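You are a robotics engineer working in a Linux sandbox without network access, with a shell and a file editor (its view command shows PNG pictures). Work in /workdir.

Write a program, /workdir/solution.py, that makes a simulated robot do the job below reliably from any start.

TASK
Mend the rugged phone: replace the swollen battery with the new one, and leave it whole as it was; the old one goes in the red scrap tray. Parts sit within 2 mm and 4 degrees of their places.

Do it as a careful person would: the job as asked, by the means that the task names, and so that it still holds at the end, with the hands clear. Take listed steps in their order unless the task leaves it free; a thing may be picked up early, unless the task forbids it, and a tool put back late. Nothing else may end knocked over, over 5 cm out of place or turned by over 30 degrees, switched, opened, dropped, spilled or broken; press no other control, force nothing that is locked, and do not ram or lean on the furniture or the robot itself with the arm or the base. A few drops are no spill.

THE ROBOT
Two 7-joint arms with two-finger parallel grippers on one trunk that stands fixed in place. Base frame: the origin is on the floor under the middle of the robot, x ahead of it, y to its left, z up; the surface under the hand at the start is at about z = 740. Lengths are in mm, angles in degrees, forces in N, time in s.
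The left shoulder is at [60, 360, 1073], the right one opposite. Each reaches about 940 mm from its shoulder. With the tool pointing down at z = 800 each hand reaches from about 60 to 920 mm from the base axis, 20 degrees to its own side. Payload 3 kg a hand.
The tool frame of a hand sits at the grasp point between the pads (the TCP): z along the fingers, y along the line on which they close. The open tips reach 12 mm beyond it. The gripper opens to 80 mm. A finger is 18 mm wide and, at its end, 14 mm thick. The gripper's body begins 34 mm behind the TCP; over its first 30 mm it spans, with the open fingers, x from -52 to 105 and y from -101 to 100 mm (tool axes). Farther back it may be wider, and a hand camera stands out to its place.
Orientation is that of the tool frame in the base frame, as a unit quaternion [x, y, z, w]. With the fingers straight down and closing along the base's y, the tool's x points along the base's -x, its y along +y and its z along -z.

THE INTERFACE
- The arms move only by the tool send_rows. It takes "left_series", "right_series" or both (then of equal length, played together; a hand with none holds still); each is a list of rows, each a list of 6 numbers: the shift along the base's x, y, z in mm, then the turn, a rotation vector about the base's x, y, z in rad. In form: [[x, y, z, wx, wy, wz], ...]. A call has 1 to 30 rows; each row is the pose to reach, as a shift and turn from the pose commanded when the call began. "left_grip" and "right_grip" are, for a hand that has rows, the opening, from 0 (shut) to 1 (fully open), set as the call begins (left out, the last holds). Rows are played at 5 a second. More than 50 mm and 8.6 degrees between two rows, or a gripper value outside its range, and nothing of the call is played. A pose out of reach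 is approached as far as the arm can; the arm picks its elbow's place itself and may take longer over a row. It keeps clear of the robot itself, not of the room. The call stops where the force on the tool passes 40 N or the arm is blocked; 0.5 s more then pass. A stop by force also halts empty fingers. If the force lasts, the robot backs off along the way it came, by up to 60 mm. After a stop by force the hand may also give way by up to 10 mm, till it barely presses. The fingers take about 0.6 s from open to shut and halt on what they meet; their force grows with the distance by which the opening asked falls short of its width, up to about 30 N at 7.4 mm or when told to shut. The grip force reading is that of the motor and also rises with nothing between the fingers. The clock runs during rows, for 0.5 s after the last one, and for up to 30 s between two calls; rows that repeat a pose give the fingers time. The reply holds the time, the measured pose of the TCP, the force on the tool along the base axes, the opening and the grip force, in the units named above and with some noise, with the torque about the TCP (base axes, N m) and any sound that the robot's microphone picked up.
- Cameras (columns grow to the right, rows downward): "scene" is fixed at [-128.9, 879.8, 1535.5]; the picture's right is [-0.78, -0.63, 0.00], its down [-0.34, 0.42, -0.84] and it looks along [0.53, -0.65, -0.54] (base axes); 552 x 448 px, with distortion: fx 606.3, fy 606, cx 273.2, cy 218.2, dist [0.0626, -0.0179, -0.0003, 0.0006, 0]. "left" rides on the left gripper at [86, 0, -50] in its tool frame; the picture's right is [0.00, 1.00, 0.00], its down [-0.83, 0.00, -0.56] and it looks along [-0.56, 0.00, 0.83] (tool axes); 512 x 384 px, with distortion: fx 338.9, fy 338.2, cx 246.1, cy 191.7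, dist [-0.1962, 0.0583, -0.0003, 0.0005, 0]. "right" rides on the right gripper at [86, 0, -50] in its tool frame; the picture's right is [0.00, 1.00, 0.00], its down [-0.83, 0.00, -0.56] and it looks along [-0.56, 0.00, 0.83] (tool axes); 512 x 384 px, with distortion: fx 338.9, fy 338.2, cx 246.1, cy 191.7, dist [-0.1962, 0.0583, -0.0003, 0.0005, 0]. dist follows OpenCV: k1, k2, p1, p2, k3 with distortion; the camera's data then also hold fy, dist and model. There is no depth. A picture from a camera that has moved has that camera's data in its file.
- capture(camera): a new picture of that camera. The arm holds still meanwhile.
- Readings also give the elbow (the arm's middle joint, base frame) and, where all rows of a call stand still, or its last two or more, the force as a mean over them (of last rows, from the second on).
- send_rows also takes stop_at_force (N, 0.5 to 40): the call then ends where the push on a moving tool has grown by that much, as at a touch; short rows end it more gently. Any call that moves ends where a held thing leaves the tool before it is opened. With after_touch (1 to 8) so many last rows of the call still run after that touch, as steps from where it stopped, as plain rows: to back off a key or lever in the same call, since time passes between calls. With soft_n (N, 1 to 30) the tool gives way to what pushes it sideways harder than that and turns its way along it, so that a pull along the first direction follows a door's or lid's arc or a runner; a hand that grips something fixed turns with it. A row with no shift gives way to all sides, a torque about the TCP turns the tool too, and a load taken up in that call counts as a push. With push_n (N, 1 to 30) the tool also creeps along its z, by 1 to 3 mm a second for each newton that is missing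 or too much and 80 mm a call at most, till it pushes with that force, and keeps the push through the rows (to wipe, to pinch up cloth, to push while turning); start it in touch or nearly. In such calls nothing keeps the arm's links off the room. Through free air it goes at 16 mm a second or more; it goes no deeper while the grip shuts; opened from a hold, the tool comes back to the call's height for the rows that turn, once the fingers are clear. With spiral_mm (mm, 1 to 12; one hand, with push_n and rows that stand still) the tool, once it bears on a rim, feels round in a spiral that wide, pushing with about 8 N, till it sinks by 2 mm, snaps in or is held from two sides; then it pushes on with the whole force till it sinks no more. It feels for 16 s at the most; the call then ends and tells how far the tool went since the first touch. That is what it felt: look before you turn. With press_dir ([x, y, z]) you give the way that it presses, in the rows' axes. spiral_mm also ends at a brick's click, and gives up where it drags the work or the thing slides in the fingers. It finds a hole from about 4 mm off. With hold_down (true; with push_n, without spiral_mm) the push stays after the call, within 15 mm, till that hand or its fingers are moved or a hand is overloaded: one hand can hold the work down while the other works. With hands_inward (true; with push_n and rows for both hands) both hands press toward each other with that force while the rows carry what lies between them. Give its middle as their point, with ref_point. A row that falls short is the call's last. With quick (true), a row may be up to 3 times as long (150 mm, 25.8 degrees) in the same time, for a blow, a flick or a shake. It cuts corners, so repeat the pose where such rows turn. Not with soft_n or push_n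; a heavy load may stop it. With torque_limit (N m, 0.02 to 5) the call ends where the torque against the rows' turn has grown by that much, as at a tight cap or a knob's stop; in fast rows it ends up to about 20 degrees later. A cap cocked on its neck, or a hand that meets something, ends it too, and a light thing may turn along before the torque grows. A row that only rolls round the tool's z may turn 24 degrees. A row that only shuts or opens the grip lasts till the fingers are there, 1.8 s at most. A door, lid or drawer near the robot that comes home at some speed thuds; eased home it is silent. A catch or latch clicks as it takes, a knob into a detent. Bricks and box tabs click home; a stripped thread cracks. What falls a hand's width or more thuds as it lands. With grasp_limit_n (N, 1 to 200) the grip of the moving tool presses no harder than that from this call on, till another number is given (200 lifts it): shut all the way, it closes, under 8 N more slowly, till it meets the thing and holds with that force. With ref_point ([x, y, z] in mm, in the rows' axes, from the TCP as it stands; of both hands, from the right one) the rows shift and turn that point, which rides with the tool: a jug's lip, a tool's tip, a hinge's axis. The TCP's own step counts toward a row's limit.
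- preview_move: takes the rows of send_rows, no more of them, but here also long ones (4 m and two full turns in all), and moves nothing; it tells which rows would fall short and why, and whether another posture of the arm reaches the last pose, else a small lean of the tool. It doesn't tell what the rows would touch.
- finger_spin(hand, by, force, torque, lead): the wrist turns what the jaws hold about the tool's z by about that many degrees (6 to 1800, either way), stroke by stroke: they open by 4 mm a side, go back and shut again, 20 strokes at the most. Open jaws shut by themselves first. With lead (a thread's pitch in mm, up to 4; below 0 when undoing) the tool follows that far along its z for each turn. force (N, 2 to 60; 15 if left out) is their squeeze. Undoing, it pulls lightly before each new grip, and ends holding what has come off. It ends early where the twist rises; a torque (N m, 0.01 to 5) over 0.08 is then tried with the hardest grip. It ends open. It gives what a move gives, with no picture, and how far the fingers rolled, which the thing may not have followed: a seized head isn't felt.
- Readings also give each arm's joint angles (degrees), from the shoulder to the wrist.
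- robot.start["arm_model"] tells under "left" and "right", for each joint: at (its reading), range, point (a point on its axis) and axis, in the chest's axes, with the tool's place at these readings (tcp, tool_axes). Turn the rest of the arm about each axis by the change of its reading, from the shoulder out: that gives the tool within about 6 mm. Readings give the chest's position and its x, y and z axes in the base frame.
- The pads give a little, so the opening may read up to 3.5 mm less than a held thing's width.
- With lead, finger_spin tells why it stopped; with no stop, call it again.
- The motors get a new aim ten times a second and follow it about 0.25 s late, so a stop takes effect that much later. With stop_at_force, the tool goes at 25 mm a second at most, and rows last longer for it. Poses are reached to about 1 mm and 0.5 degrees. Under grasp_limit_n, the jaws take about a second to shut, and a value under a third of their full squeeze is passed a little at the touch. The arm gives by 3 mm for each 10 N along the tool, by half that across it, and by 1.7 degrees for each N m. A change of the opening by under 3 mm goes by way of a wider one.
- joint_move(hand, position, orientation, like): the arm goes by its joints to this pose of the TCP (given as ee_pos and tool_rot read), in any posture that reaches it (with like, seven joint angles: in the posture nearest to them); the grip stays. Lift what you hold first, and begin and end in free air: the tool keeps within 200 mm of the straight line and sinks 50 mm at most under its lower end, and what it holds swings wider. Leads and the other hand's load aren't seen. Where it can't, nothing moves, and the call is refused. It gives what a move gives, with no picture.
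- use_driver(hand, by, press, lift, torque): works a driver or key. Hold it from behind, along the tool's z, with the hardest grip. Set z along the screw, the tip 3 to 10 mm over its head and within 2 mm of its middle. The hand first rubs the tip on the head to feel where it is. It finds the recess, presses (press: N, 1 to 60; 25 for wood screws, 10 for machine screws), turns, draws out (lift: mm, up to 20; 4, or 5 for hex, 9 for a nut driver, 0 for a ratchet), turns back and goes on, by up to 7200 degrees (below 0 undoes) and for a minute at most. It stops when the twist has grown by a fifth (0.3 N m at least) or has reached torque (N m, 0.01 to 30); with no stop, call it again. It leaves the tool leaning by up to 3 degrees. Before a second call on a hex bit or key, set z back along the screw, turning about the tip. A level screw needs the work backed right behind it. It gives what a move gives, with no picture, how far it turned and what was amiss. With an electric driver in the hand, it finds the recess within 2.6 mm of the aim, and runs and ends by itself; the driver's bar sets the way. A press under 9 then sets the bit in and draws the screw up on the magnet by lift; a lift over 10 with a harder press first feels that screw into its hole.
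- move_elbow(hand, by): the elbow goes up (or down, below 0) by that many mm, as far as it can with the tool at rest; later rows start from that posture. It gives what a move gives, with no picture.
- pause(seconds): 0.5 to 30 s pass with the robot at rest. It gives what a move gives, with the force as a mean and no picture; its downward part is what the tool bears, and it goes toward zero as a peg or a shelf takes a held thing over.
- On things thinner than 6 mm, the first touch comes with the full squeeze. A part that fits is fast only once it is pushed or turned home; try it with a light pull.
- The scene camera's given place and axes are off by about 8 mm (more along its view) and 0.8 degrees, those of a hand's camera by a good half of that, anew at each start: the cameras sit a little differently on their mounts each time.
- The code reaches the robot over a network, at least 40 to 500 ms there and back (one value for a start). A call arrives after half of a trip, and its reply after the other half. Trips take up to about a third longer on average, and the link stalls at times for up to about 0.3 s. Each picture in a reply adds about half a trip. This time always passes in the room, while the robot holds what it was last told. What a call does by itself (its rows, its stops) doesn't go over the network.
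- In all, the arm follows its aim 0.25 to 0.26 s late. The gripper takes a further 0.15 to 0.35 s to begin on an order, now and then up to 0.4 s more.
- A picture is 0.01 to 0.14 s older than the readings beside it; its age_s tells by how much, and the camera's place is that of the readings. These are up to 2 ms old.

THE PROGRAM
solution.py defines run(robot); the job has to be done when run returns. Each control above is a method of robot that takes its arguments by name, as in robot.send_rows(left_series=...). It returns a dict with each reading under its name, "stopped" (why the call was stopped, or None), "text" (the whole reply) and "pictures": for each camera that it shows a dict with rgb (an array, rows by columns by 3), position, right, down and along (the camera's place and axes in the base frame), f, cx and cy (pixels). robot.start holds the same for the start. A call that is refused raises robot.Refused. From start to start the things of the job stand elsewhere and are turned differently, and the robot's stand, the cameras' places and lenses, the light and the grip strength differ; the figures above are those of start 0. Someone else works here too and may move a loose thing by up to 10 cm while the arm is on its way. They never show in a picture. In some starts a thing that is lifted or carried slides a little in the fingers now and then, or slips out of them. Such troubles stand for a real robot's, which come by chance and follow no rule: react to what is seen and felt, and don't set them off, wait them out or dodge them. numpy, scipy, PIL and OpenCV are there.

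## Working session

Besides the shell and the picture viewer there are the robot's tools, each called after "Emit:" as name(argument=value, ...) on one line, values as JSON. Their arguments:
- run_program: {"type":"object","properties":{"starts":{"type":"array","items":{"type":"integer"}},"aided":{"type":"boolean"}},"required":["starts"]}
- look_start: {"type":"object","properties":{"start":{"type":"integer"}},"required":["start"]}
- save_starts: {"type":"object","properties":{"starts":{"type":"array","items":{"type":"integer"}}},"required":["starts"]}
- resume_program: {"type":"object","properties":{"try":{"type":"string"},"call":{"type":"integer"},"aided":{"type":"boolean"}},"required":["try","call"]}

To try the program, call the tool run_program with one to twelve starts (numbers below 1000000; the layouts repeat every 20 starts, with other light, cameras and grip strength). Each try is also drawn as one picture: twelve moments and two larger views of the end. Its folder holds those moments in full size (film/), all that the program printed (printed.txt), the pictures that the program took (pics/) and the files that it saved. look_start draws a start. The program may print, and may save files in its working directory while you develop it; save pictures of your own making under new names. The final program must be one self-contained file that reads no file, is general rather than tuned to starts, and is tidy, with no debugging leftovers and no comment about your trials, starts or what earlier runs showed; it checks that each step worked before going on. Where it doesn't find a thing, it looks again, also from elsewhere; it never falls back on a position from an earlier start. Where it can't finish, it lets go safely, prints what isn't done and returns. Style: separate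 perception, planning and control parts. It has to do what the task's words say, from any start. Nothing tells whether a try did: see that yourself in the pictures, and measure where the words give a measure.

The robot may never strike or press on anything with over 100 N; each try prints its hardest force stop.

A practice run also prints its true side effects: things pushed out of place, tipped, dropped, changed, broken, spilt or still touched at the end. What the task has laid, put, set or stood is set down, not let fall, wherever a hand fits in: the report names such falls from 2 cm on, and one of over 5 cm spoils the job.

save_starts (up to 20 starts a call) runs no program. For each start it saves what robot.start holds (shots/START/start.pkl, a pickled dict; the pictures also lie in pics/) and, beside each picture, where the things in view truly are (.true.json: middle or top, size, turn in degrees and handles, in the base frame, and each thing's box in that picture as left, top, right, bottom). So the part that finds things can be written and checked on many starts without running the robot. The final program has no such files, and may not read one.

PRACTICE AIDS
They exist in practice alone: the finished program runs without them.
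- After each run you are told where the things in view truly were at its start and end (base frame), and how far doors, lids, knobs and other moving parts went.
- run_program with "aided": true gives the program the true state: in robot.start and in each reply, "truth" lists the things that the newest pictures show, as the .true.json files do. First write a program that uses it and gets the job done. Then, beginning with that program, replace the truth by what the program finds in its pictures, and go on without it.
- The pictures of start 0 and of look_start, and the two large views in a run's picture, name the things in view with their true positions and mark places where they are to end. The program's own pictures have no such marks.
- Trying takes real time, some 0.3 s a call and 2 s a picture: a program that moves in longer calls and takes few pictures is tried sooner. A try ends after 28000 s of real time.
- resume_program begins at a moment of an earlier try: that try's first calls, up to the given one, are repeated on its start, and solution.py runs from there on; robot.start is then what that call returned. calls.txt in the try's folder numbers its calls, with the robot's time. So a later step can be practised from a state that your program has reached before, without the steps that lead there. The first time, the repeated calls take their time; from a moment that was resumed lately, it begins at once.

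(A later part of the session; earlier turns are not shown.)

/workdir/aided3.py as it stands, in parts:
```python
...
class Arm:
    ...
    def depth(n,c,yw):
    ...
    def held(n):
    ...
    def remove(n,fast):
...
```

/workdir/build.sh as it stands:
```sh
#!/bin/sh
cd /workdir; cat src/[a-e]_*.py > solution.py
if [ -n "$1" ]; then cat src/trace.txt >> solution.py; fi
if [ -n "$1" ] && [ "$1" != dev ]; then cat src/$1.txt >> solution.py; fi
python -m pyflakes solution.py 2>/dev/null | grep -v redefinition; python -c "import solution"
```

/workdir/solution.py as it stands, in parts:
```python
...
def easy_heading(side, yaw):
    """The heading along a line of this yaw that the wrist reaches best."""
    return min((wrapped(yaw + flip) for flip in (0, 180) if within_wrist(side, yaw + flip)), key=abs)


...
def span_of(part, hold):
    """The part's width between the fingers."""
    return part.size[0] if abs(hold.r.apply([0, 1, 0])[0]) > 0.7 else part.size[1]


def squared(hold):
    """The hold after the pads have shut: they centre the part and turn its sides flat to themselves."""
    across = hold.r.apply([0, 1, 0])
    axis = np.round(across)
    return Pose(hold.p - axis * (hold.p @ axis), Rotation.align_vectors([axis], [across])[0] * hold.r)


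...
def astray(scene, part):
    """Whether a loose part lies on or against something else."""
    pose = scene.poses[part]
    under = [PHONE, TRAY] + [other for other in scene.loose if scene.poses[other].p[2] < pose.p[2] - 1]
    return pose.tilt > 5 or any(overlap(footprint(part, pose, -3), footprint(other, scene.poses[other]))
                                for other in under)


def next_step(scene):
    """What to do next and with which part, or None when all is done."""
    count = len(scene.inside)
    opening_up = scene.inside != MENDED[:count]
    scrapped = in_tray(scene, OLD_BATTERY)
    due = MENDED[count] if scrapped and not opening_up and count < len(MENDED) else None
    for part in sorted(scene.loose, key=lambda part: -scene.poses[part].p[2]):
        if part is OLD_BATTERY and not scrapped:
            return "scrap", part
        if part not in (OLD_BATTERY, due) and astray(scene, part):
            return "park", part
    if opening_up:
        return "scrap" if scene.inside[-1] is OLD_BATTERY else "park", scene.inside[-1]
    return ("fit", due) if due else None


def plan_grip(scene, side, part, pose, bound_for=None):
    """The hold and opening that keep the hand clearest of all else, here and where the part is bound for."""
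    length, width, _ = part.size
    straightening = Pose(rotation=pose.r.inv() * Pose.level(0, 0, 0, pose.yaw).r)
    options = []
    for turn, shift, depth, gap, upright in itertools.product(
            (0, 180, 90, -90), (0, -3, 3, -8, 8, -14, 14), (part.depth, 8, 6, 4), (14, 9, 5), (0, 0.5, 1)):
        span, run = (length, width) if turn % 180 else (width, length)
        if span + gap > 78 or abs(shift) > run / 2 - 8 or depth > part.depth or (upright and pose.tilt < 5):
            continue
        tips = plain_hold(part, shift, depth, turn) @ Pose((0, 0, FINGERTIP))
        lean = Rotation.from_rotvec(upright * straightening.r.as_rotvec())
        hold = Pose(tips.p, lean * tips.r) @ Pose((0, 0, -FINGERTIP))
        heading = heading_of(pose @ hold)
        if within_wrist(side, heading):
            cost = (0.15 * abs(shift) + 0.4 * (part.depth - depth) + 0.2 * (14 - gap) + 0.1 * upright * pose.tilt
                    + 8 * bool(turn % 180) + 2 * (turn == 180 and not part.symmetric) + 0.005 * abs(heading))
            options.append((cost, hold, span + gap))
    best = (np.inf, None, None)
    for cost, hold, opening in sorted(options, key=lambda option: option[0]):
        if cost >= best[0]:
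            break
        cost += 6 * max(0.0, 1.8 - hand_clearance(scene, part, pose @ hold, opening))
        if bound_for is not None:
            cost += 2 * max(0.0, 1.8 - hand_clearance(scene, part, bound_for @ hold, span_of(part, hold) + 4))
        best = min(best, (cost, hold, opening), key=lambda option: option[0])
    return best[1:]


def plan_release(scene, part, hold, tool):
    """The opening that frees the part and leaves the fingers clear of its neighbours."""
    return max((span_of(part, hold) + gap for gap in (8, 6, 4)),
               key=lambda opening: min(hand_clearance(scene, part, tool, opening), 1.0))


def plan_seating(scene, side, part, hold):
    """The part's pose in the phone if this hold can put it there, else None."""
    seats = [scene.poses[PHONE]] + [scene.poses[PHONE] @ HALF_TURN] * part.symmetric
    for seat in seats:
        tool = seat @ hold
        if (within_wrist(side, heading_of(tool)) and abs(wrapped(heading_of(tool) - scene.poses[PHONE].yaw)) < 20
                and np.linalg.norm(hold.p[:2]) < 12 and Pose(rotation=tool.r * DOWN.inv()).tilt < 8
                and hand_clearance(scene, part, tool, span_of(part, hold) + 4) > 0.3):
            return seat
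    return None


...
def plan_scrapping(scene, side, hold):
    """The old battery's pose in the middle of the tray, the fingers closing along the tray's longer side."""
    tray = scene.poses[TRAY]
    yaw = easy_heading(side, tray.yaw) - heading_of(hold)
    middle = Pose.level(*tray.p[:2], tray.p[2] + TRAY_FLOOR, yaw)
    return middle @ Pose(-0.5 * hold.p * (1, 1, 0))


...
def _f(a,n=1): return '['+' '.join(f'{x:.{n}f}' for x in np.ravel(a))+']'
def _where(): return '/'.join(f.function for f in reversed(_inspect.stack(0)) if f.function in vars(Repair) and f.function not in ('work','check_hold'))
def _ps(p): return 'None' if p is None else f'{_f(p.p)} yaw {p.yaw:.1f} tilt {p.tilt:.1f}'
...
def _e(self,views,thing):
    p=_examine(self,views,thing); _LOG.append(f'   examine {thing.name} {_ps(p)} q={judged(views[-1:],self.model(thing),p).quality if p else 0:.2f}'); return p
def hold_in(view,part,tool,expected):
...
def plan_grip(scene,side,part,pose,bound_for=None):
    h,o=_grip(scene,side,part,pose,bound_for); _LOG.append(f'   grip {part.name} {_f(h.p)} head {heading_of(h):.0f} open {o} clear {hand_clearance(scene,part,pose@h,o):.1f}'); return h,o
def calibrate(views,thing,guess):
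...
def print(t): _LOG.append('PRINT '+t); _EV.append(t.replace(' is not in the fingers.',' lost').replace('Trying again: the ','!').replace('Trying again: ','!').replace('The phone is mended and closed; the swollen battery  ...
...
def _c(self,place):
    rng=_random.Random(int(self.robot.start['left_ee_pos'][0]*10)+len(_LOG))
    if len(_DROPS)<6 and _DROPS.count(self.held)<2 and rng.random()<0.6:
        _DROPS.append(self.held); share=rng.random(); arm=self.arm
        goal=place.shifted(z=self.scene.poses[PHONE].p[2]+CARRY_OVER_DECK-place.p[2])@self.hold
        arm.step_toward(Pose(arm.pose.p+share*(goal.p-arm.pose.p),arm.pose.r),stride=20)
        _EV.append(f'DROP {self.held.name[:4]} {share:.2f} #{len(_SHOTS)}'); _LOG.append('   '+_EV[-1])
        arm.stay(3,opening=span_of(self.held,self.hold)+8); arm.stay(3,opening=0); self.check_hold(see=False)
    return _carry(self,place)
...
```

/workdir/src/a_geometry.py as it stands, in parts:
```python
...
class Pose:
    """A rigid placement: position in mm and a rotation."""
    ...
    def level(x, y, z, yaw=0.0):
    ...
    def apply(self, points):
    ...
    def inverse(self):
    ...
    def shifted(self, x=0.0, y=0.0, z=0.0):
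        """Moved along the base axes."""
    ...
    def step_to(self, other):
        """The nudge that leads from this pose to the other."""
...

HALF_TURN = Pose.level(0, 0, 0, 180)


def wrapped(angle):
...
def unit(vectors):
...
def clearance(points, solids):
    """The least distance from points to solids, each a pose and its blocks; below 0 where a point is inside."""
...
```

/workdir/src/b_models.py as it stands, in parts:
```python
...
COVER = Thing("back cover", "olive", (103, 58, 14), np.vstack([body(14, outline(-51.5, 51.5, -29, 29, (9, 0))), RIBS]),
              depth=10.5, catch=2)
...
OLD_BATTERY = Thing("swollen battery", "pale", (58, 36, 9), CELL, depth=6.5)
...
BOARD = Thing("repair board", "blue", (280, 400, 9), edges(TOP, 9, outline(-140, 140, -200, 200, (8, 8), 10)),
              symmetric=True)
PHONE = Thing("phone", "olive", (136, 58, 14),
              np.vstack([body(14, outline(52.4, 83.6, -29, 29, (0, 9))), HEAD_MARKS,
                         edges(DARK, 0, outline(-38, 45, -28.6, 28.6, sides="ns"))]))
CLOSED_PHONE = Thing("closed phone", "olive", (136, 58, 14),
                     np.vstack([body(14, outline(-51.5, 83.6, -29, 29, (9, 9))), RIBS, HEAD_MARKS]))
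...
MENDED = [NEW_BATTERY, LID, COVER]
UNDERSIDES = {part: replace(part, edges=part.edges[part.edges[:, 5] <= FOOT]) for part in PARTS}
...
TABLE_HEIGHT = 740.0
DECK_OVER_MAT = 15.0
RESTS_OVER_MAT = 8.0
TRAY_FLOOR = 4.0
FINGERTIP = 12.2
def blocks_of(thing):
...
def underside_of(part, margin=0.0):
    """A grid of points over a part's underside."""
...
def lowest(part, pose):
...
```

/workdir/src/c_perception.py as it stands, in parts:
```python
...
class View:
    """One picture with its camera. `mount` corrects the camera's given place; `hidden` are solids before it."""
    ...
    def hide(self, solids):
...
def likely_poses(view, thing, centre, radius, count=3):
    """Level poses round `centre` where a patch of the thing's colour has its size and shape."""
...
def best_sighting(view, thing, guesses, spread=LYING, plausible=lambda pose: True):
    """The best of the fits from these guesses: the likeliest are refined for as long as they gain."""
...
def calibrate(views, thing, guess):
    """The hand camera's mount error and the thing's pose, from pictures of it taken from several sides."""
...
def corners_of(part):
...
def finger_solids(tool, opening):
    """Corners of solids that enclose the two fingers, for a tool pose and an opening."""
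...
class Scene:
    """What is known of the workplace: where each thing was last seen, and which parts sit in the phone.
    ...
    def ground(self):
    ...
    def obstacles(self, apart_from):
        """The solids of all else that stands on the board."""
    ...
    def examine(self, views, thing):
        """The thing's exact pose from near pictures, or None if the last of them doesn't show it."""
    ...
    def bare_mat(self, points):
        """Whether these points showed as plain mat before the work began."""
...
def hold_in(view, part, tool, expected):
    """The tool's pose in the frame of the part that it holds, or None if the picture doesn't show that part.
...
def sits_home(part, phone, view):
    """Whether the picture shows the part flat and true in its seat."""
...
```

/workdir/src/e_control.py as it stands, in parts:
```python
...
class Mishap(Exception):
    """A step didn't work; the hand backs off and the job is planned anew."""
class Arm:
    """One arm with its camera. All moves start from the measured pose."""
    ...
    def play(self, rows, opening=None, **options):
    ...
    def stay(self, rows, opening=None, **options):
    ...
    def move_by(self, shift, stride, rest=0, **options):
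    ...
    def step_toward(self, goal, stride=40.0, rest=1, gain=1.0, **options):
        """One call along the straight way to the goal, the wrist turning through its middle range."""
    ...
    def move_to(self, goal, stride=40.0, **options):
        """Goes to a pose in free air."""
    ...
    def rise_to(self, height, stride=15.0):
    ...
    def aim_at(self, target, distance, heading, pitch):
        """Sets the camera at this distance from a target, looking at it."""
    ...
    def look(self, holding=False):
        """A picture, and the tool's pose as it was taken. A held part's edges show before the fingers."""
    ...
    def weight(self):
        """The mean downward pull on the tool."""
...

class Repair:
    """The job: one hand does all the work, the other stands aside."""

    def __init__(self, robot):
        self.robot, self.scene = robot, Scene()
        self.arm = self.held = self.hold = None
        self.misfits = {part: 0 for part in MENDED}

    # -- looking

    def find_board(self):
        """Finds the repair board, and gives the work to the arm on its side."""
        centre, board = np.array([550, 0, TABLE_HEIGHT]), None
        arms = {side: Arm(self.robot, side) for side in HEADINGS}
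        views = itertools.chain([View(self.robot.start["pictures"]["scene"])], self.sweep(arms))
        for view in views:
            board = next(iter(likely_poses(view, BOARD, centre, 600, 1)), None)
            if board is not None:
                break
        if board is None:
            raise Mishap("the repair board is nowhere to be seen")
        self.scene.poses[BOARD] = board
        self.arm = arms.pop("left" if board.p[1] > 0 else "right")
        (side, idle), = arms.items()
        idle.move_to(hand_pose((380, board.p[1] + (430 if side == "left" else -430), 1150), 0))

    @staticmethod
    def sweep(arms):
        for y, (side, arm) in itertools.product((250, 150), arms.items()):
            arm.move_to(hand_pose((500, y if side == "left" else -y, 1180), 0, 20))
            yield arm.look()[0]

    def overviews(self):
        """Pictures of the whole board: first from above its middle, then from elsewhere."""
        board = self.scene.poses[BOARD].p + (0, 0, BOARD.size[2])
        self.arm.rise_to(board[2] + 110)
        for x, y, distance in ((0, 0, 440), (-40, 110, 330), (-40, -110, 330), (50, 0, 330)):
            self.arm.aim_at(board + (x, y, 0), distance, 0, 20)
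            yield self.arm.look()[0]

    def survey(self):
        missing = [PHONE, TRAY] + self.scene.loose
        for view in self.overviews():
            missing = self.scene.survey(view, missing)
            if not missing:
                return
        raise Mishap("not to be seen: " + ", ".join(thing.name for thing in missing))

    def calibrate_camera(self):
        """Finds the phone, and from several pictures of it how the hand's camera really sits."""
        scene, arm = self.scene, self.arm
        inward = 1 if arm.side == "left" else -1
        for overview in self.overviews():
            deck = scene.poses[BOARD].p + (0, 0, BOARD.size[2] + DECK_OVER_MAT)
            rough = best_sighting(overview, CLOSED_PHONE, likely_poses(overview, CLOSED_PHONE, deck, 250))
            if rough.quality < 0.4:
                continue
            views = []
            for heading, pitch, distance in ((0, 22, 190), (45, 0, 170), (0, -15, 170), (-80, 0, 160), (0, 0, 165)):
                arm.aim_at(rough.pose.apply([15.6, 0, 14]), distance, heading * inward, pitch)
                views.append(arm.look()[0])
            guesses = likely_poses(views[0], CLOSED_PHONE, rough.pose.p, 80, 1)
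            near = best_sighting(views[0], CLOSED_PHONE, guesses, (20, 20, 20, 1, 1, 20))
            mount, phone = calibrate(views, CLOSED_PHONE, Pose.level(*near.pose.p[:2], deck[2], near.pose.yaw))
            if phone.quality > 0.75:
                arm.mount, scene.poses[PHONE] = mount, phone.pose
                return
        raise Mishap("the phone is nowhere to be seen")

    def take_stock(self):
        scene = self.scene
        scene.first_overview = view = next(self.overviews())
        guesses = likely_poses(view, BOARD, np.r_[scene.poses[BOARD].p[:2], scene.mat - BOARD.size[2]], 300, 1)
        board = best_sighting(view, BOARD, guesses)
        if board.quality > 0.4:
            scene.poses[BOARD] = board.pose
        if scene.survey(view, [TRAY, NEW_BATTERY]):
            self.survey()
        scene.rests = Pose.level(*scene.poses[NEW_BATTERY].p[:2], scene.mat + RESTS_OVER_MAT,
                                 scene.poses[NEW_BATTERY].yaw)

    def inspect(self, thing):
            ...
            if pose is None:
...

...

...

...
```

```bash
cd /workdir && cat > src/d_planning.py <<'E'


# ---------------------------------------------------------------- planning
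# A hold is the tool's pose in the frame of the part that it grips.

DOWN = Rotation.from_quat([0, 1, 0, 0])
CARRY_OVER_DECK = 23.0
HEADINGS = {"left": (-165, 52), "right": (-52, 165)}
OUTWARD = {"left": 1, "right": -1}


def hand_pose(position, heading, pitch=0.0, roll=0.0):
    return Pose(position, Rotation.from_euler("xyz", [roll, pitch, heading], degrees=True) * DOWN)


def heading_of(tool):
    return Pose(rotation=tool.r * DOWN.inv()).yaw


def lean_of(tool):
    return 180 - tool.tilt


def within_wrist(side, heading):
    low, high = HEADINGS[side]
    return low <= wrapped(heading) <= high


def easy_heading(side, yaw):
    """The heading along a line of this yaw that the wrist reaches best."""
    return min((wrapped(yaw + flip) for flip in (0, 180) if within_wrist(side, yaw + flip)), key=abs)


def plain_hold(part):
    """Fingers straight down on the middle of the part's long sides."""
    return Pose((0, 0, part.size[2] - part.depth + FINGERTIP), DOWN)


def by_the_ends(hold):
    return abs(hold.r.apply([0, 1, 0])[0]) > 0.7


def is_plain(hold):
    return not by_the_ends(hold) and lean_of(hold) < 8


def span_of(part, hold):
    """The part's width between the fingers."""
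    return part.size[0] if by_the_ends(hold) else part.size[1]


def squared(hold):
    """The hold after the pads have shut: they centre the part and turn its sides flat to themselves."""
    across = hold.r.apply([0, 1, 0])
    axis = np.round(across)
    return Pose(hold.p - axis * (hold.p @ axis), Rotation.align_vectors([axis], [across])[0] * hold.r)


def hand_points(span, gap):
    """Points under the gripper's body and in the room that the fingers take while they open by `gap`."""
    fingers = [(x, side * (span / 2 + share * (gap / 2 + 14 + 0.72 * max(0, up - 10))), FINGERTIP - up)
               for x in (-9, 0, 9) for side in (-1, 1) for share in np.linspace(0, 1, 8)
               for up in (0, 6, 12, 18, 25, 33, 42)]
    palm = [(x, y, -34) for x in np.linspace(-52, 105, 6) for y in np.linspace(-101, 101, 7)]
    return np.array(fingers + palm)


def hand_clearance(scene, part, pose, hold, gap):
    points = (pose @ hold).apply(hand_points(span_of(part, hold), gap))
    return clearance(points, scene.obstacles(part) + scene.ground())


def footprint(thing, pose, margin=0.0):
    blocks = blocks_of(thing)
    low, high = blocks[:, [0, 2]].min(0), blocks[:, [1, 3]].max(0)
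    centre = pose.apply(np.r_[(low + high) / 2, 0])
    return tuple(map(float, centre[:2])), tuple(map(float, high - low + 2 * margin)), pose.yaw


def overlap(one, other):
    return cv2.rotatedRectangleIntersection(one, other)[0] != cv2.INTERSECT_NONE


def scrapped(scene):
    """Whether the old battery lies flat in the tray."""
    if OLD_BATTERY in scene.inside:
        return False
    in_tray = scene.poses[TRAY].inverse() @ scene.poses[OLD_BATTERY]
    return np.all(abs(in_tray.p) < (26, 34, 9)) and in_tray.tilt < 10


def astray(scene, part):
    """Whether a loose part lies on or against something else."""
    pose = scene.poses[part]
    under = [PHONE, TRAY] + [other for other in scene.loose if scene.poses[other].p[2] < pose.p[2] - 1]
    return pose.tilt > 8 or any(overlap(footprint(part, pose, -3), footprint(other, scene.poses[other]))
                                for other in under)


def next_step(scene):
    """What to do next and with which part, or None when all is done."""
    count = len(scene.inside)
    opening_up = scene.inside != MENDED[:count]
    due = MENDED[count] if scrapped(scene) and not opening_up and count < len(MENDED) else None
    for part in sorted(scene.loose, key=lambda part: -scene.poses[part].p[2]):
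        if part is OLD_BATTERY and not scrapped(scene):
            return "scrap", part
        if part not in (OLD_BATTERY, due) and astray(scene, part):
            return "park", part
    if opening_up:
        return "scrap" if scene.inside[-1] is OLD_BATTERY else "park", scene.inside[-1]
    return ("fit", due) if due else None


def possible_grips(side, part, pose):
    """Holds, each with its awkwardness and the fingers' gap. The hand may follow a part's lean wholly or in part."""
    length, width, height = part.size
    straightening = (pose.r.inv() * Pose.level(0, 0, 0, pose.yaw).r).as_rotvec()
    for turn, upright in itertools.product((0, 180, 90, -90), np.linspace(0, 1, 1 + int(pose.tilt / 4))):
        span, run = (length, width) if turn % 180 else (width, length)
        along, across = Pose.level(0, 0, 0, turn).apply(np.eye(3)[:2])
        hand = Rotation.from_rotvec(upright * straightening) * hand_pose((0, 0, 0), turn).r
        skew = np.arccos(np.clip(hand.apply([0, 1, 0]) @ across, -1, 1))
        tool = pose @ Pose(rotation=hand)
        if skew > np.radians(24) or not within_wrist(side, heading_of(tool)):
            continue
        base = (6 * bool(turn % 180) + 2 * (turn == 180 and not part.symmetric) + 0.005 * abs(heading_of(tool))
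                + 0.05 * lean_of(tool) + 0.2 * np.degrees(skew) + 0.4 * max(0.0, np.degrees(skew) - 12))
        for shift, bite, gap in itertools.product((0, -3, 3, -8, 8, -14, 14, -24, 24), (part.depth, 8, 6, 4), (14, 9, 5)):
            if span + gap < 79 and abs(shift) <= run / 2 - 8 and bite <= part.depth:
                past_middle = (bite - height / 2) * np.cos(skew) + span / 2 * np.sin(skew)
                hold = Pose(shift * along + (0, 0, height / 2) + hand.apply([0, 0, past_middle - FINGERTIP]), hand)
                yield base + 0.15 * abs(shift) + 0.5 * (part.depth - bite) + 0.2 * (14 - gap), hold, gap


def plan_grip(scene, side, part, pose, bound_for=None):
    """The hold and opening that keep the hand clearest of all else, here and where the part is bound for."""
    least, best = np.inf, None
    for cost, hold, gap in sorted(possible_grips(side, part, pose), key=lambda grip: grip[0]):
        if cost >= least:
            break
        cost += 6 * max(0.0, 1.8 - hand_clearance(scene, part, pose, hold, gap))
        if bound_for is not None and is_plain(hold):
            cost += min(2 * max(0.0, 1.8 - hand_clearance(scene, part, bound_for, hold, 4)), 5)
        if cost < least:
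            least, best = cost, (hold, span_of(part, hold) + gap)
    return best


def plan_release(scene, part, pose, hold):
    """The opening that frees the part and leaves the fingers clear of its neighbours."""
    gap = max((8, 6, 4), key=lambda gap: round(min(hand_clearance(scene, part, pose, hold, gap), 1.0), 1))
    return span_of(part, hold) + gap


def plan_seating(scene, part, hold):
    """The part's pose in the phone if this hold can put it there, else None."""
    phone = scene.poses[PHONE]
    for seat in [phone] + [phone @ HALF_TURN] * part.symmetric:
        if (part not in scene.flipped and is_plain(hold) and abs(hold.p[0]) < 12
                and abs(wrapped(heading_of(seat @ hold) - phone.yaw)) < 20
                and hand_clearance(scene, part, seat, hold, 4) > 0.3):
            return seat
    return None


def plan_parking(scene, side, part, hold):
    """A pose on the bare mat: near the phone, in line with it, off the batteries' ways, with room for the fingers.

    A part that sits askew in the fingers is set down on one edge, so that the hand needn't lean far."""
    phone, others = scene.poses[PHONE], scene.obstacles(part)
    taken = [footprint(thing, scene.poses[thing]) for thing in (PHONE, TRAY, *scene.loose) if thing is not part]
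    ways = [footprint(NEW_BATTERY, Pose.level(*(phone.p + share * (scene.poses[end].p - phone.p)), phone.yaw))
            for end in (TRAY, NEW_BATTERY) if end is not part for share in (0.4, 0.7)]
    tipping = unit(np.cross(hold.r.apply([0, 0, -1]), [0, 0, 1])) * max(0.0, lean_of(hold) - 8)
    resting = Pose(rotation=Rotation.from_rotvec(tipping, degrees=True))
    resting = resting.shifted(z=-lowest(part, resting))
    fingers = np.vstack([grip.apply(hand_points(span_of(part, grip), 10))
                         for grip in (resting @ hold, plain_hold(part))])
    offsets = sorted(itertools.product(range(-110, 111, 10), range(-180, 181, 10)),
                     key=lambda d: abs(d[1]) + 0.5 * d[0] - 0.1 * OUTWARD[side] * d[1])
    turns = sorted(range(-180, 180, 15), key=lambda t: min(abs(t), 181 - abs(t)) if part.symmetric else abs(t))
    turns = [turn for turn in turns if within_wrist(side, phone.yaw + turn + heading_of(resting @ hold))]
    for (margin, kept_free), turn, offset in itertools.product(((10, ways), (10, []), (4, [])), turns[:4], offsets):
        pose = Pose.level(*(phone.p[:2] + offset), scene.mat, phone.yaw + turn)
        room = footprint(part, pose, margin)
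        if (not any(overlap(room, other) for other in taken + kept_free)
                and scene.bare_mat(pose.apply(underside_of(part, 5)))
                and clearance(pose.apply(fingers), others) > 0.6 * margin):
            return pose @ resting
    return None


def plan_scrapping(scene, side, hold):
    """The old battery's pose in the middle of the tray, the fingers closing along the tray's longer side."""
    tray = scene.poses[TRAY]
    yaw = easy_heading(side, tray.yaw) - heading_of(hold)
    middle = Pose.level(*tray.p[:2], tray.p[2] + TRAY_FLOOR, yaw)
    return middle @ Pose(-0.5 * hold.p * (1, 1, 0))


def plan_offering(scene, side):
    """Where a hand holds a part out, level and toward the other hand."""
    x, y, _ = scene.poses[BOARD].p
    return hand_pose((x - 30, y, scene.mat + 185), 0, roll=-90 * OUTWARD[side])


def plan_taking(part, hold):
    """The second hand's pose in the frame of the first: facing it, its fingers beside the first pair."""
    middle, _, far_face = hold.inverse().p
    return Pose((np.copysign(23, middle), 0, far_face - part.size[2] + FINGERTIP), UPSIDE_DOWN.r)


def plan_rest(scene, side):
    """Where a hand waits, out of the other's way."""
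    return hand_pose((380, scene.poses[BOARD].p[1] + 430 * OUTWARD[side], 1150), 0)
E
python - <<'E'
p='/workdir/src/a_geometry.py'; s=open(p).read()
s=s.replace('''HALF_TURN = Pose.level(0, 0, 0, 180)
''','''HALF_TURN = Pose.level(0, 0, 0, 180)
UPSIDE_DOWN = Pose(rotation=Rotation.from_euler("x", 180, degrees=True))
''')
open(p,'w').write(s)

p='/workdir/src/e_control.py'; s=open(p).read()
a=s.index('class Repair:')
s=s[:a]+'''class Repair:
    """The job: one hand does the work; the other stands aside unless a part has to be turned over."""

    def __init__(self, robot):
        self.robot, self.scene = robot, Scene()
        self.worker = self.helper = self.arm = self.held = self.hold = None
        self.misfits = {part: 0 for part in MENDED}

    # -- looking

    def find_board(self):
        """Finds the repair board, and gives the work to the arm on its side."""
        arms = {side: Arm(self.robot, side) for side in HEADINGS}
        for view in itertools.chain([View(self.robot.start["pictures"]["scene"])], self.sweep(arms)):
            for board in likely_poses(view, BOARD, np.array([550, 0, TABLE_HEIGHT]), 600, 1):
                self.scene.poses[BOARD] = board
                self.worker = self.arm = arms.pop("left" if board.p[1] > 0 else "right")
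                self.helper, = arms.values()
                self.stand_aside(self.helper)
                return
        raise Mishap("the repair board is nowhere to be seen")

    @staticmethod
    def sweep(arms):
        for y, (side, arm) in itertools.product((250, 150), arms.items()):
            arm.move_to(hand_pose((500, y * OUTWARD[side], 1180), 0, 20))
            yield arm.look()[0]

    def stand_aside(self, arm):
        rest = plan_rest(self.scene, arm.side)
        if np.linalg.norm(arm.pose.p - rest.p) > 20:
            arm.move_by(arm.pose.r.apply([0, 0, -60]), 20)
            arm.move_to(rest)

    def overviews(self):
        """Pictures of the whole board: first from above its middle, then from elsewhere."""
        board = self.scene.poses[BOARD].p + (0, 0, BOARD.size[2])
        self.arm.rise_to(board[2] + 110)
        for x, y, distance in ((0, 0, 440), (-40, 110, 330), (-40, -110, 330), (50, 0, 330)):
            self.arm.aim_at(board + (x, y, 0), distance, 0, 20)
            yield self.arm.look()[0]

    def survey(self, things):
        """Looks over the board till these things are seen. One that stays hidden keeps its last known pose."""
        for view in self.overviews():
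            things = self.scene.survey(view, things)
            if not things:
                return
        for thing in things:
            if thing not in self.scene.poses:
                raise Mishap(f"the {thing.name} is nowhere to be seen")

    def calibrate_camera(self):
        """Finds the phone, and from several pictures of it how the hand's camera really sits."""
        scene, arm = self.scene, self.arm
        deck = scene.poses[BOARD].p + (0, 0, BOARD.size[2] + DECK_OVER_MAT)
        for overview in self.overviews():
            rough = best_sighting(overview, CLOSED_PHONE, likely_poses(overview, CLOSED_PHONE, deck, 250))
            if rough.quality < 0.4:
                continue
            views = []
            for heading, pitch, distance in ((0, 22, 190), (45, 0, 170), (0, -15, 170), (-80, 0, 160), (0, 0, 165)):
                arm.aim_at(rough.pose.apply([15.6, 0, 14]), distance, heading * OUTWARD[arm.side], pitch)
                views.append(arm.look()[0])
            guesses = likely_poses(views[0], CLOSED_PHONE, rough.pose.p, 80, 1)
            near = best_sighting(views[0], CLOSED_PHONE, guesses, (20, 20, 20, 1, 1, 20))
            mount, phone = calibrate(views, CLOSED_PHONE, Pose.level(*near.pose.p[:2], deck[2], near.pose.yaw))
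            if phone.quality > 0.75:
                arm.mount, scene.poses[PHONE] = mount, phone.pose
                return
        raise Mishap("the phone is nowhere to be seen")

    def take_stock(self):
        """Notes the board's exact place, its free spots, the tray, and the new battery on its rests."""
        scene = self.scene
        scene.first_overview = view = next(self.overviews())
        guesses = likely_poses(view, BOARD, np.r_[scene.poses[BOARD].p[:2], scene.mat - BOARD.size[2]], 300, 1)
        board = best_sighting(view, BOARD, guesses)
        if board.quality > 0.4:
            scene.poses[BOARD] = board.pose
        missing = scene.survey(view, [TRAY, NEW_BATTERY])
        if missing:
            self.survey(missing)
        battery = scene.poses[NEW_BATTERY]
        scene.rests = Pose.level(*battery.p[:2], scene.mat + RESTS_OVER_MAT, battery.yaw)

    def inspect(self, thing):
        """Looks at a thing from close above until its pose is known exactly; returns it and the picture."""
        scene, arm = self.scene, self.arm
        ahead = 0 if thing is PHONE or thing in scene.inside else -5
        height = 125 if thing is TRAY else 90
        for attempt, aside in enumerate((0, 0, 35, -35, 0, 0)):
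            known = scene.pose(thing)
            heading = easy_heading(arm.side, known.yaw)
            arm.rise_to(scene.mat + 80)
            arm.move_to(hand_pose(Pose.level(*known.p, heading).apply([ahead, aside, height]), heading), opening=80)
            view = arm.look()[0]
            pose = scene.examine([view], thing)
            if pose is None and attempt in (0, 3):
                if attempt > 0 and thing in scene.loose:
                    scene.decoys.append((thing, known.p))
                self.survey([PHONE if thing in scene.inside else thing])
            elif pose and np.linalg.norm(pose.p - known.p) < 20 and abs(wrapped(2 * (pose.yaw - known.yaw))) < 40:
                return pose, view
        raise Mishap(f"the {thing.name} can't be made out")

    # -- gripping and carrying

    @property
    def held_pose(self):
        return self.arm.pose @ self.hold.inverse()

    def check_hold(self, see=True):
        """Makes sure that the part is still in the fingers, and sees how it sits there now."""
        part, arm = self.held, self.arm
        self.scene.poses[part] = self.held_pose
        if abs(arm.opening - span_of(part, self.hold)) > 4.5:
            self.held = None
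            raise Mishap(f"the {part.name} is not in the fingers")
        if see:
            view, tool = arm.look(holding=True)
            self.hold = hold_in(view, UNDERSIDES[part] if part in self.scene.flipped else part, tool, self.hold) or self.hold
            return view

    def pick(self, part, bound_for=None):
        scene, arm = self.scene, self.arm
        pose, hold = self.approach(part, bound_for)
        self.reach_down(part, pose @ hold)
        arm.stay(5, opening=0)
        self.held, self.hold = part, squared(pose.inverse() @ arm.pose)
        self.check_hold(see=False)
        if part.catch and np.linalg.norm(pose.p - scene.poses[PHONE].p) < 4:
            self.loosen(part)
        if part in scene.inside:
            scene.inside.remove(part)
        self.lift()

    def approach(self, part, bound_for):
        """Brings the open fingers just over the part and looks once more; returns its pose and the planned hold."""
        scene, arm = self.scene, self.arm
        for _ in range(4):
            pose, view = self.inspect(part)
            hold, opening = plan_grip(scene, arm.side, part, pose, bound_for)
            arm.move_to(pose @ hold @ Pose((0, 0, -part.depth - 12 - 0.3 * pose.tilt)), opening=opening)
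            again = scene.examine([view, arm.look()[0]], part)
            if again is not None and np.abs(pose.step_to(again)).max() < 3 + 0.05 * pose.tilt:
                return again, hold
        raise Mishap(f"the {part.name} doesn't stay in its place")

    def reach_down(self, part, grip):
        """Feels the fingers down to just the planned depth."""
        arm = self.arm
        for short in (3, 0, 0):
            arm.step_toward(grip @ Pose((0, 0, -short)), stride=4, rest=0, gain=0.7, stop_at_force=4)
            lacking = -grip.step_to(arm.pose)[2]
            if arm.touched and lacking > part.depth - 4:
                raise Mishap(f"the fingers met something beside the {part.name}")
            if abs(lacking) < 1:
                return

    def loosen(self, part):
        """Frees a snapped-on part by a slight twist while lifting, and makes sure that the phone stays down."""
        arm = self.arm
        seated = arm.pose
        for angle in np.radians([1.3, -1.9, 2.4, -2.9, 3.3]):
            arm.play([(0, 0, up, 0, 0, share * angle)
                      for up, share in [(0.4, 0.5), (0.9, 1), (1.5, 1), (2.3, 0.5)] + [(3, 0)] * 3])
            arm.move_by((0, 0, max(0.5, seated.p[2] + 3.5 - arm.pose.p[2])), 2, rest=1)
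            self.check_hold(see=False)
            if arm.catches < part.catch:
                break
            arm.step_toward(seated, stride=1.5, rest=0, stop_at_force=2)
        arm.move_by((0, 0, seated.p[2] + 6 - arm.pose.p[2]), 2)
        if arm.weight() > 1.1 and arm.weight() > 1.1:
            arm.step_toward(seated, stride=1.5, rest=0, stop_at_force=2)
            self.release()
            raise Mishap(f"the phone comes up with the {part.name}")
        arm.catches = min(arm.catches, part.catch - 1)

    def lift(self):
        """Raises the part till its lowest corner clears all on the mat, however it slides in the fingers."""
        for attempt in range(4):
            lacking = self.scene.poses[PHONE].p[2] + CARRY_OVER_DECK - lowest(self.held, self.held_pose)
            if attempt > 0 and lacking < 3:
                return
            self.arm.move_by((0, 0, max(lacking, 3)), 8, rest=1)
            self.check_hold()

    def carry(self, place):
        """Brings the part over a place, feeling for anything in its way; returns a picture from there."""
        height = self.scene.poses[PHONE].p[2] + CARRY_OVER_DECK
        goal = place.shifted(z=height - lowest(self.held, place)) @ self.hold
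        for _ in range(6):
            self.arm.step_toward(goal, stride=12, stop_at_force=4)
            touched = self.arm.touched
            self.check_hold(see=False)
            if touched:
                self.lift()
                goal = goal.shifted(z=max(4.0, self.arm.pose.p[2] - goal.p[2]))
            elif np.abs(self.arm.pose.step_to(goal)).max() < 4.5:
                return self.check_hold()
        raise Mishap(f"the way of the {self.held.name} is blocked")

    def lower(self, level):
        """Lowers the part till it rests on something, at that level or higher."""
        for _ in range(3):
            self.arm.move_by((0, 0, min(level - lowest(self.held, self.held_pose), 0) - 5), 4, stop_at_force=2)
            touched = self.arm.touched
            self.check_hold(see=False)
            if touched:
                return

    def release(self):
        """Opens while easing off, so that the fingertips don't sink onto what is beneath, and draws back."""
        arm = self.arm
        arm.move_by((0, 0, 1), 0.5, rest=2, opening=plan_release(self.scene, self.held, self.held_pose, self.hold))
        self.held = None
        arm.move_by(arm.pose.r.apply([0, 0, -25]), 12)

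    # -- the steps

    def lay_aside(self):
        part, scene = self.held, self.scene
        place = plan_parking(scene, self.arm.side, part, self.hold)
        if place is None:
            raise Mishap(f"there is no room for the {part.name}")
        self.carry(place)
        self.lower(scene.mat)
        self.release()
        scene.poses[part] = Pose.level(*scene.poses[part].p[:2], scene.mat, scene.poses[part].yaw)
        self.back_to_work()
        self.inspect(part)

    def back_to_work(self):
        self.stand_aside(self.helper)
        self.arm = self.worker

    def park(self, part):
        self.pick(part)
        self.lay_aside()

    def turn_over(self):
        """Passes an upside-down part to the other hand, which takes it from the far side and lays it down."""
        part, scene, giver, taker = self.held, self.scene, self.worker, self.helper
        offer, wide = plan_offering(scene, giver.side), part.size[1] + 18
        taker.move_to(offer @ plan_taking(part, self.hold) @ Pose((0, 0, -130)), opening=wide)
        giver.rise_to(offer.p[2] - 60, stride=30)
        giver.move_to(offer)
        self.check_hold()
        grip = giver.pose @ plan_taking(part, self.hold)
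        taker.move_to(grip @ Pose((0, 0, -30)))
        for _ in range(2):
            taker.step_toward(grip, stride=5, rest=0, gain=0.7, stop_at_force=5)
        if grip.step_to(taker.pose)[2] < -4:
            raise Mishap(f"the other hand doesn't get round the {part.name}")
        taker.stay(5, opening=0)
        upright = self.held_pose @ Pose((0, 0, part.size[2])) @ UPSIDE_DOWN
        self.arm, self.hold = taker, squared(upright.inverse() @ taker.pose)
        scene.flipped.discard(part)
        giver.stay(4, opening=wide)
        self.stand_aside(giver)
        self.check_hold(see=False)
        taker.move_to(hand_pose(offer.p - (0, 0, 70), 0))
        self.lay_aside()

    def scrap(self, part):
        scene = self.scene
        self.inspect(TRAY)
        self.pick(part)
        if not is_plain(self.hold):
            self.lay_aside()
            return
        for _ in range(3):
            known, place = scene.poses[TRAY], plan_scrapping(scene, self.arm.side, self.hold)
            view = self.carry(place)
            view.hide([self.held_pose.apply(corners_of(part))] + finger_solids(self.arm.pose, self.arm.opening))
            tray = best_sighting(view, TRAY, [known] + likely_poses(view, TRAY, known.p, 150, 1))
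            if tray.quality < 0.4:
                break
            scene.poses[TRAY] = tray.pose
            if np.linalg.norm(tray.pose.p - known.p) < 4 and abs(wrapped(2 * (tray.pose.yaw - known.yaw))) < 10:
                self.lower(place.p[2])
                self.release()
                self.inspect(part)
                return
        raise Mishap("the scrap tray is not where it was")

    def fit(self, part):
        """Seats a part and checks it. If its hold doesn't allow that, it is laid down to be picked up better."""
        scene, arm = self.scene, self.arm
        self.inspect(PHONE)
        self.pick(part, bound_for=scene.poses[PHONE])
        if part in scene.flipped and is_plain(self.hold):
            self.turn_over()
            return
        seat = plan_seating(scene, part, self.hold)
        if seat is not None:
            self.carry(seat)
            seat = plan_seating(scene, part, self.hold)
        if seat is None:
            self.lay_aside()
            return
        self.insert(seat)
        self.press_home()
        self.release()
        scene.poses[part] = seat
        if arm.catches >= part.catch:
            scene.inside.append(part)
            if sits_home(part, *self.inspect(PHONE)):
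                return
            scene.inside.pop()
        self.misfits[part] += 1
        if scene.inside and (self.misfits[part] % 2 == 0 or arm.catches < scene.inside[-1].catch):
            scene.poses[scene.inside.pop()] = scene.poses[PHONE]
        raise Mishap(f"the {part.name} didn't go home")

    def insert(self, seat):
        """Lowers the part into its seat; where it lands on a rim, it feels round for the way in."""
        arm = self.arm
        short_of_head = -1.5 if self.held is COVER else 0
        for _ in range(3):
            arm.move_to(seat @ Pose((short_of_head, 0, 11)) @ self.hold, stride=4)
            self.check_hold()
            for height in (7, 5.5):
                arm.step_toward(seat @ Pose((0, 0, height)) @ self.hold, stride=1.5, gain=0.7, stop_at_force=3)
                if arm.touched:
                    break
            arm.move_by((0, 0, -max(self.height_over(seat), 0) - 4), 1.5, stop_at_force=2)
            self.check_hold(see=self.height_over(seat) > 2)
            if self.height_over(seat) > 2:
                arm.stay(6, push_n=8, spiral_mm=3)
                self.check_hold()
            if self.height_over(seat) < 2.2:
                return
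            arm.move_by((0, 0, 6), 3)
        self.lift()
        raise Mishap(f"the {self.held.name} doesn't find its seat")

    def height_over(self, seat):
        return self.held_pose.p[2] - seat.p[2]

    def press_home(self):
        """Pushes steadily, giving way to the sides, till the catch has taken and the part is right down."""
        part, arm = self.held, self.arm
        for force in (16, 24) if part.catch else (5,):
            arm.stay(9, push_n=force, soft_n=1)
            if arm.catches >= part.catch:
                break
        arm.stay(4, push_n=2, soft_n=1)
        self.check_hold(see=False)

    # -- the whole job

    def put_down_safely(self):
        """Lays down what a hand holds, on a free spot or else where it is, and takes the hands clear."""
        if self.arm is self.worker:
            self.back_to_work()
        if self.held is not None:
            try:
                self.lift()
                self.lay_aside()
            except Mishap:
                if self.held is not None:
                    self.lower(self.scene.mat - BOARD.size[2])
                    self.release()
        self.back_to_work()
        self.arm.rise_to(self.scene.poses[BOARD].p[2] + 120)

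    def verify(self):
        """A last look at the tray and the phone; what is amiss goes back on the list."""
        self.inspect(OLD_BATTERY)
        self.inspect(TRAY)
        self.inspect(PHONE)
        if self.arm.catches < COVER.catch:
            self.scene.poses[self.scene.inside.pop()] = self.scene.poses[PHONE]

    def work(self):
        scene = self.scene
        self.find_board()
        self.calibrate_camera()
        self.take_stock()
        actions = {"park": self.park, "scrap": self.scrap, "fit": self.fit}
        mishaps, in_doubt = 0, False
        for _ in range(50):
            try:
                if in_doubt:
                    self.put_down_safely()
                    scene.decoys.clear()
                    self.survey([TRAY] + scene.loose)
                    in_doubt = False
                if next_step(scene) is None:
                    self.verify()
                step = next_step(scene)
                if step is None:
                    return
                actions[step[0]](step[1])
            except (Mishap, self.robot.Refused) as mishap:
                print(f"Trying again: {mishap}.")
                mishaps, in_doubt = mishaps + 1, True
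                if mishaps > 14:
                    break
        raise Mishap("too much went wrong")

    def undone(self):
        inside = self.scene.inside
        return (["put the swollen battery in the scrap tray"] * (not scrapped(self.scene))
                + [f"fit the {part.name}" for count, part in enumerate(MENDED, 1) if inside[:count] != MENDED[:count]])


def run(robot):
    repair = Repair(robot)
    try:
        repair.work()
        print("The phone is mended and closed; the swollen battery lies in the scrap tray.")
    except (Mishap, robot.Refused) as mishap:
        print(f"Stopped: {mishap}. Still to do: {'; '.join(repair.undone()) or 'a last check'}.")
    finally:
        if repair.arm is not None:
            with contextlib.suppress(Mishap, robot.Refused):
                repair.put_down_safely()
'''
open(p,'w').write(s)

p='/workdir/src/trace.txt'; s=open(p).read()
s=s.replace("clear {hand_clearance(scene,part,pose@h,o):.1f}')","lean {lean_of(h):.0f} tool {lean_of(pose@h):.0f} clear {hand_clearance(scene,part,pose,h,o-span_of(part,h)):.1f}')")
s=s.replace("_LOG.append(f'   examine {thing.name} {_ps(p)} q=","_LOG.append(f'   examine {thing.name} {_ps(p)}{\" FLIPPED\"*(thing in self.flipped)} q=")
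s=s.replace("if f.function in vars(Repair) and f.function not in ('work','check_hold')","if f.function in vars(Repair) and f.function not in ('work','check_hold','approach','lay_aside','overviews')")
open(p,'w').write(s)
p='/workdir/src/inject.txt'; s=open(p).read()
s=s.replace("    if len(_DROPS)<6","    if self.arm is self.worker and len(_DROPS)<5")
open(p,'w').write(s)
E
./build.sh inject
```

```text
(no output)
```

Emit:
run_program(starts=[51,52,53,54,55], aided=true)

```text
start 51: the program ran to its end; ended at 862 s after 534 calls; force stops 2, the hardest at 40 N; side effects: none; picture: runs/021_start51/film.png
truly, at the start (base frame, mm): new battery middle [453.0, 145.0, 762.0], turned -90.0 degrees; phone back cover middle [517.0, 25.0, 771.0], turned -90.0 degrees; scrap red top [451.0, -110.0, 753.0], turned -90.0 degrees; red scrap tray middle [451.0, -110.0, 760.0], turned -90.0 degrees; rugged phone middle [533.0, 25.0, 766.0], turned -90.0 degrees; rugged phone leaflet middle [819.0, 108.0, 873.0], turned -86.0 degrees; phone repair board middle [523.0, 25.0, 750.0], turned -90.0 degrees; red staff t-shirt middle [452.0, 531.0, 782.0]
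truly, at the end (base frame, mm): inner seal lid middle [516.0, 25.0, 770.0], turned -90.0 degrees; phone back cover middle [569.0, -48.0, 756.0], turned -90.0 degrees; swollen battery middle [451.0, -108.0, 758.0], turned -90.0 degrees; scrap red top [451.0, -110.0, 753.0], turned -90.0 degrees; rugged phone middle [532.0, 25.0, 766.0], turned -90.0 degrees; phone repair board middle [523.0, 25.0, 750.0], turned -90.0 degrees; red scrap tray middle [451.0, -110.0, 760.0], turned -90.0 degrees; rugged phone leaflet middle [819.0, 108.0, 873.0], turned -86.0 degrees
DROP new  0.27 #10 | !new battery lost | DROP new  0.42 #14 | !new battery lost | DROP back 0.74 #23 | !back cover lost | DROP seal 0.80 #32 | !seal lid lost | spiral | DROP seal 0.82 #58 | !seal lid lost | spiral | !fingers met something beside the back cover. | !fingers met something beside the back cover. | !fingers met something beside the back cover. | !hand met something on its way. | !fingers met something beside the back cover. | !fingers met something beside the back cover. | !hand met something on its way. | !fingers met something beside the back cover. | !fingers met something beside the back cover. | !fingers met something beside the back cover. | Stopped: too much went wrong. Still to do: fit the back cover. cpu 247

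start 52: the program ran to its end; ended at 560 s after 331 calls; force stops 0; side effects: none; picture: runs/021_start52/film.png
truly, at the start (base frame, mm): new battery middle [403.0, 245.0, 762.0], turned -90.0 degrees; phone back cover middle [467.0, 125.0, 771.0], turned -90.0 degrees; scrap red top [401.0, -10.0, 753.0], turned -90.0 degrees; rugged phone middle [483.0, 125.0, 766.0], turned -90.0 degrees; red scrap tray middle [401.0, -10.0, 760.0], turned -90.0 degrees; phone repair board middle [473.0, 125.0, 750.0], turned -90.0 degrees; red staff t-shirt middle [402.0, 631.0, 782.0]; rugged phone leaflet middle [773.0, 280.0, 873.0], turned -86.0 degrees
truly, at the end (base frame, mm): phone back cover middle [467.0, 125.0, 771.0], turned -90.0 degrees; swollen battery middle [402.0, -11.0, 758.0], turned -90.0 degrees; scrap red top [401.0, -10.0, 753.0], turned -90.0 degrees; rugged phone middle [483.0, 125.0, 766.0], turned -90.0 degrees; phone repair board middle [473.0, 125.0, 750.0], turned -90.0 degrees; red scrap tray middle [401.0, -10.0, 760.0], turned -90.0 degrees; rugged phone leaflet middle [773.0, 280.0, 873.0], turned -86.0 degrees
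DROP new  0.59 #10 | !new battery lost | DROP new  0.49 #14 | !new battery lost | DROP back 0.64 #23 | !back cover lost | !fingers met something beside the back cover. | DROP seal 0.02 #47 | !seal lid lost | DROP back 0.30 #53 | !back cover lost | spiral | OK cpu 111

start 53: the program ran to its end; ended at 917 s after 348 calls; force stops 0; side effects: none; picture: runs/021_start53/film.png
truly, at the start (base frame, mm): new battery middle [453.0, 195.0, 762.0], turned -90.0 degrees; phone back cover middle [517.0, 75.0, 771.0], turned -90.0 degrees; scrap red top [451.0, -60.0, 753.0], turned -90.0 degrees; red staff t-shirt middle [452.0, 581.0, 782.0]; red scrap tray middle [451.0, -60.0, 760.0], turned -90.0 degrees; rugged phone middle [533.0, 75.0, 766.0], turned -90.0 degrees; phone repair board middle [523.0, 75.0, 750.0], turned -90.0 degrees; rugged phone leaflet middle [824.0, 175.0, 873.0], turned -77.0 degrees
truly, at the end (base frame, mm): new battery middle [516.0, 76.0, 769.0], turned -90.0 degrees; inner seal lid middle [566.0, -16.0, 755.0], turned -90.0 degrees; phone back cover middle [565.0, 162.0, 756.0], turned -79.0 degrees; swollen battery middle [452.0, -61.0, 758.0], turned -90.0 degrees; scrap red top [451.0, -60.0, 753.0], turned -90.0 degrees; red staff t-shirt middle [452.0, 581.0, 782.0]
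DROP new  0.01 #10 | !new battery lost | DROP back 0.16 #14 | !back cover lost | slid back ? | DROP back 0.91 #18 | !back cover lost | DROP new  0.21 #23 | !new battery lost | DROP seal 0.15 #33 | !seal lid lost | spiral | !seal lid can't be made out. | slid seal [8.1 -11.9 0.5] | !hand met something on its way. | !hand met something on its way. | !hand met something on its way. | !hand met something on its way. | !hand met something on its way. | !hand met something on its way. | !hand met something on its way. | !hand met something on its way. | !hand met something on its way. | Stopped: too much went wrong. Still to do: fit the seal lid; fit the back cover. cpu 441

start 54: the program ran to its end; ended at 625 s after 254 calls; force stops 0; side effects: none; picture: runs/021_start54/film.png
truly, at the start (base frame, mm): new battery middle [453.0, 95.0, 762.0], turned -90.0 degrees; phone back cover middle [517.0, -25.0, 771.0], turned -90.0 degrees; scrap red top [528.0, -120.0, 753.0], turned -171.0 degrees; red scrap tray middle [528.0, -120.0, 760.0], turned -171.0 degrees; rugged phone middle [533.0, -25.0, 766.0], turned -90.0 degrees; phone repair board middle [523.0, -25.0, 750.0], turned -90.0 degrees; rugged phone leaflet middle [840.0, 62.0, 873.0], turned -81.0 degrees
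truly, at the end (base frame, mm): new battery middle [426.0, -174.0, 754.0], turned -90.0 degrees; inner seal lid middle [426.0, -105.0, 755.0], turned -90.0 degrees; phone back cover middle [587.0, 76.0, 756.0], turned -90.0 degrees; swollen battery middle [522.0, -112.0, 758.0], turned -68.0 degrees; scrap red top [529.0, -119.0, 753.0], turned -171.0 degrees; red scrap tray middle [529.0, -119.0, 760.0], turned -171.0 degrees; rugged phone middle [533.0, -25.0, 766.0], turned -90.0 degrees; phone repair board middle [523.0, -25.0, 750.0], turned -90.0 degrees; rugged phone leaflet middle [840.0, 62.0, 873.0], turned -81.0 degrees; red staff t-shirt middle [452.0, 481.0, 782.0]
DROP swol 0.47 #21 | !swollen battery lost | DROP swol 0.66 #27 | !swollen battery lost | DROP new  0.18 #31 | !new battery lost | DROP new  0.70 #35 | !new battery lost | !fingers met something beside the swollen battery. | !fingers met something beside the swollen battery. | !fingers met something beside the swollen battery. | !fingers met something beside the swollen battery. | !fingers met something beside the swollen battery. | !fingers met something beside the swollen battery. | !fingers met something beside the swollen battery. | !fingers met something beside the swollen battery. | !fingers met something beside the swollen battery. | !fingers met something beside the swollen battery. | !fingers met something beside the swollen battery. | Stopped: too much went wrong. Still to do: fit the new battery; fit the seal lid; fit the back cover. cpu 296

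start 55: the program ran to its end; ended at 873 s after 347 calls; force stops 0; side effects: none; picture: runs/021_start55/film.png
truly, at the start (base frame, mm): new battery middle [403.0, 145.0, 762.0], turned -90.0 degrees; phone back cover middle [467.0, 25.0, 771.0], turned -90.0 degrees; scrap red top [401.0, -110.0, 753.0], turned -90.0 degrees; rugged phone leaflet middle [794.0, -32.0, 873.0], turned -88.0 degrees; red scrap tray middle [401.0, -110.0, 760.0], turned -90.0 degrees; rugged phone middle [483.0, 25.0, 766.0], turned -90.0 degrees; red staff t-shirt middle [402.0, 531.0, 782.0]; phone repair board middle [473.0, 25.0, 750.0], turned -90.0 degrees
truly, at the end (base frame, mm): new battery middle [467.0, 25.0, 769.0], turned -89.0 degrees; inner seal lid middle [503.0, -91.0, 755.0], turned -90.0 degrees; phone back cover middle [514.0, 124.0, 756.0], turned -89.0 degrees; swollen battery middle [407.0, -87.0, 758.0], turned -95.0 degrees; scrap red top [402.0, -111.0, 753.0], turned -90.0 degrees; red scrap tray middle [402.0, -111.0, 760.0], turned -90.0 degrees; rugged phone middle [483.0, 25.0, 766.0], turned -90.0 degrees; phone repair board middle [473.0, 25.0, 750.0], turned -90.0 degrees; rugged phone leaflet middle [794.0, -32.0, 873.0], turned -88.0 degrees
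DROP back 0.02 #10 | !back cover lost | DROP back 0.92 #14 | !back cover lost | DROP swol 0.75 #30 | !swollen battery lost | !fingers met something beside the swollen battery. | !fingers met something beside the swollen battery. | !fingers met something beside the swollen battery. | DROP new  0.45 #61 | !new battery lost | !fingers met something beside the swollen battery. | !fingers met something beside the swollen battery. | DROP seal 0.29 #91 | !seal lid lost | !fingers met something beside the swollen battery. | !fingers met something beside the swollen battery. | !fingers met something beside the swollen battery. | !fingers met something beside the swollen battery. | !fingers met something beside the swollen battery. | Stopped: too much went wrong. Still to do: fit the seal lid; fit the back cover. cpu 468
```

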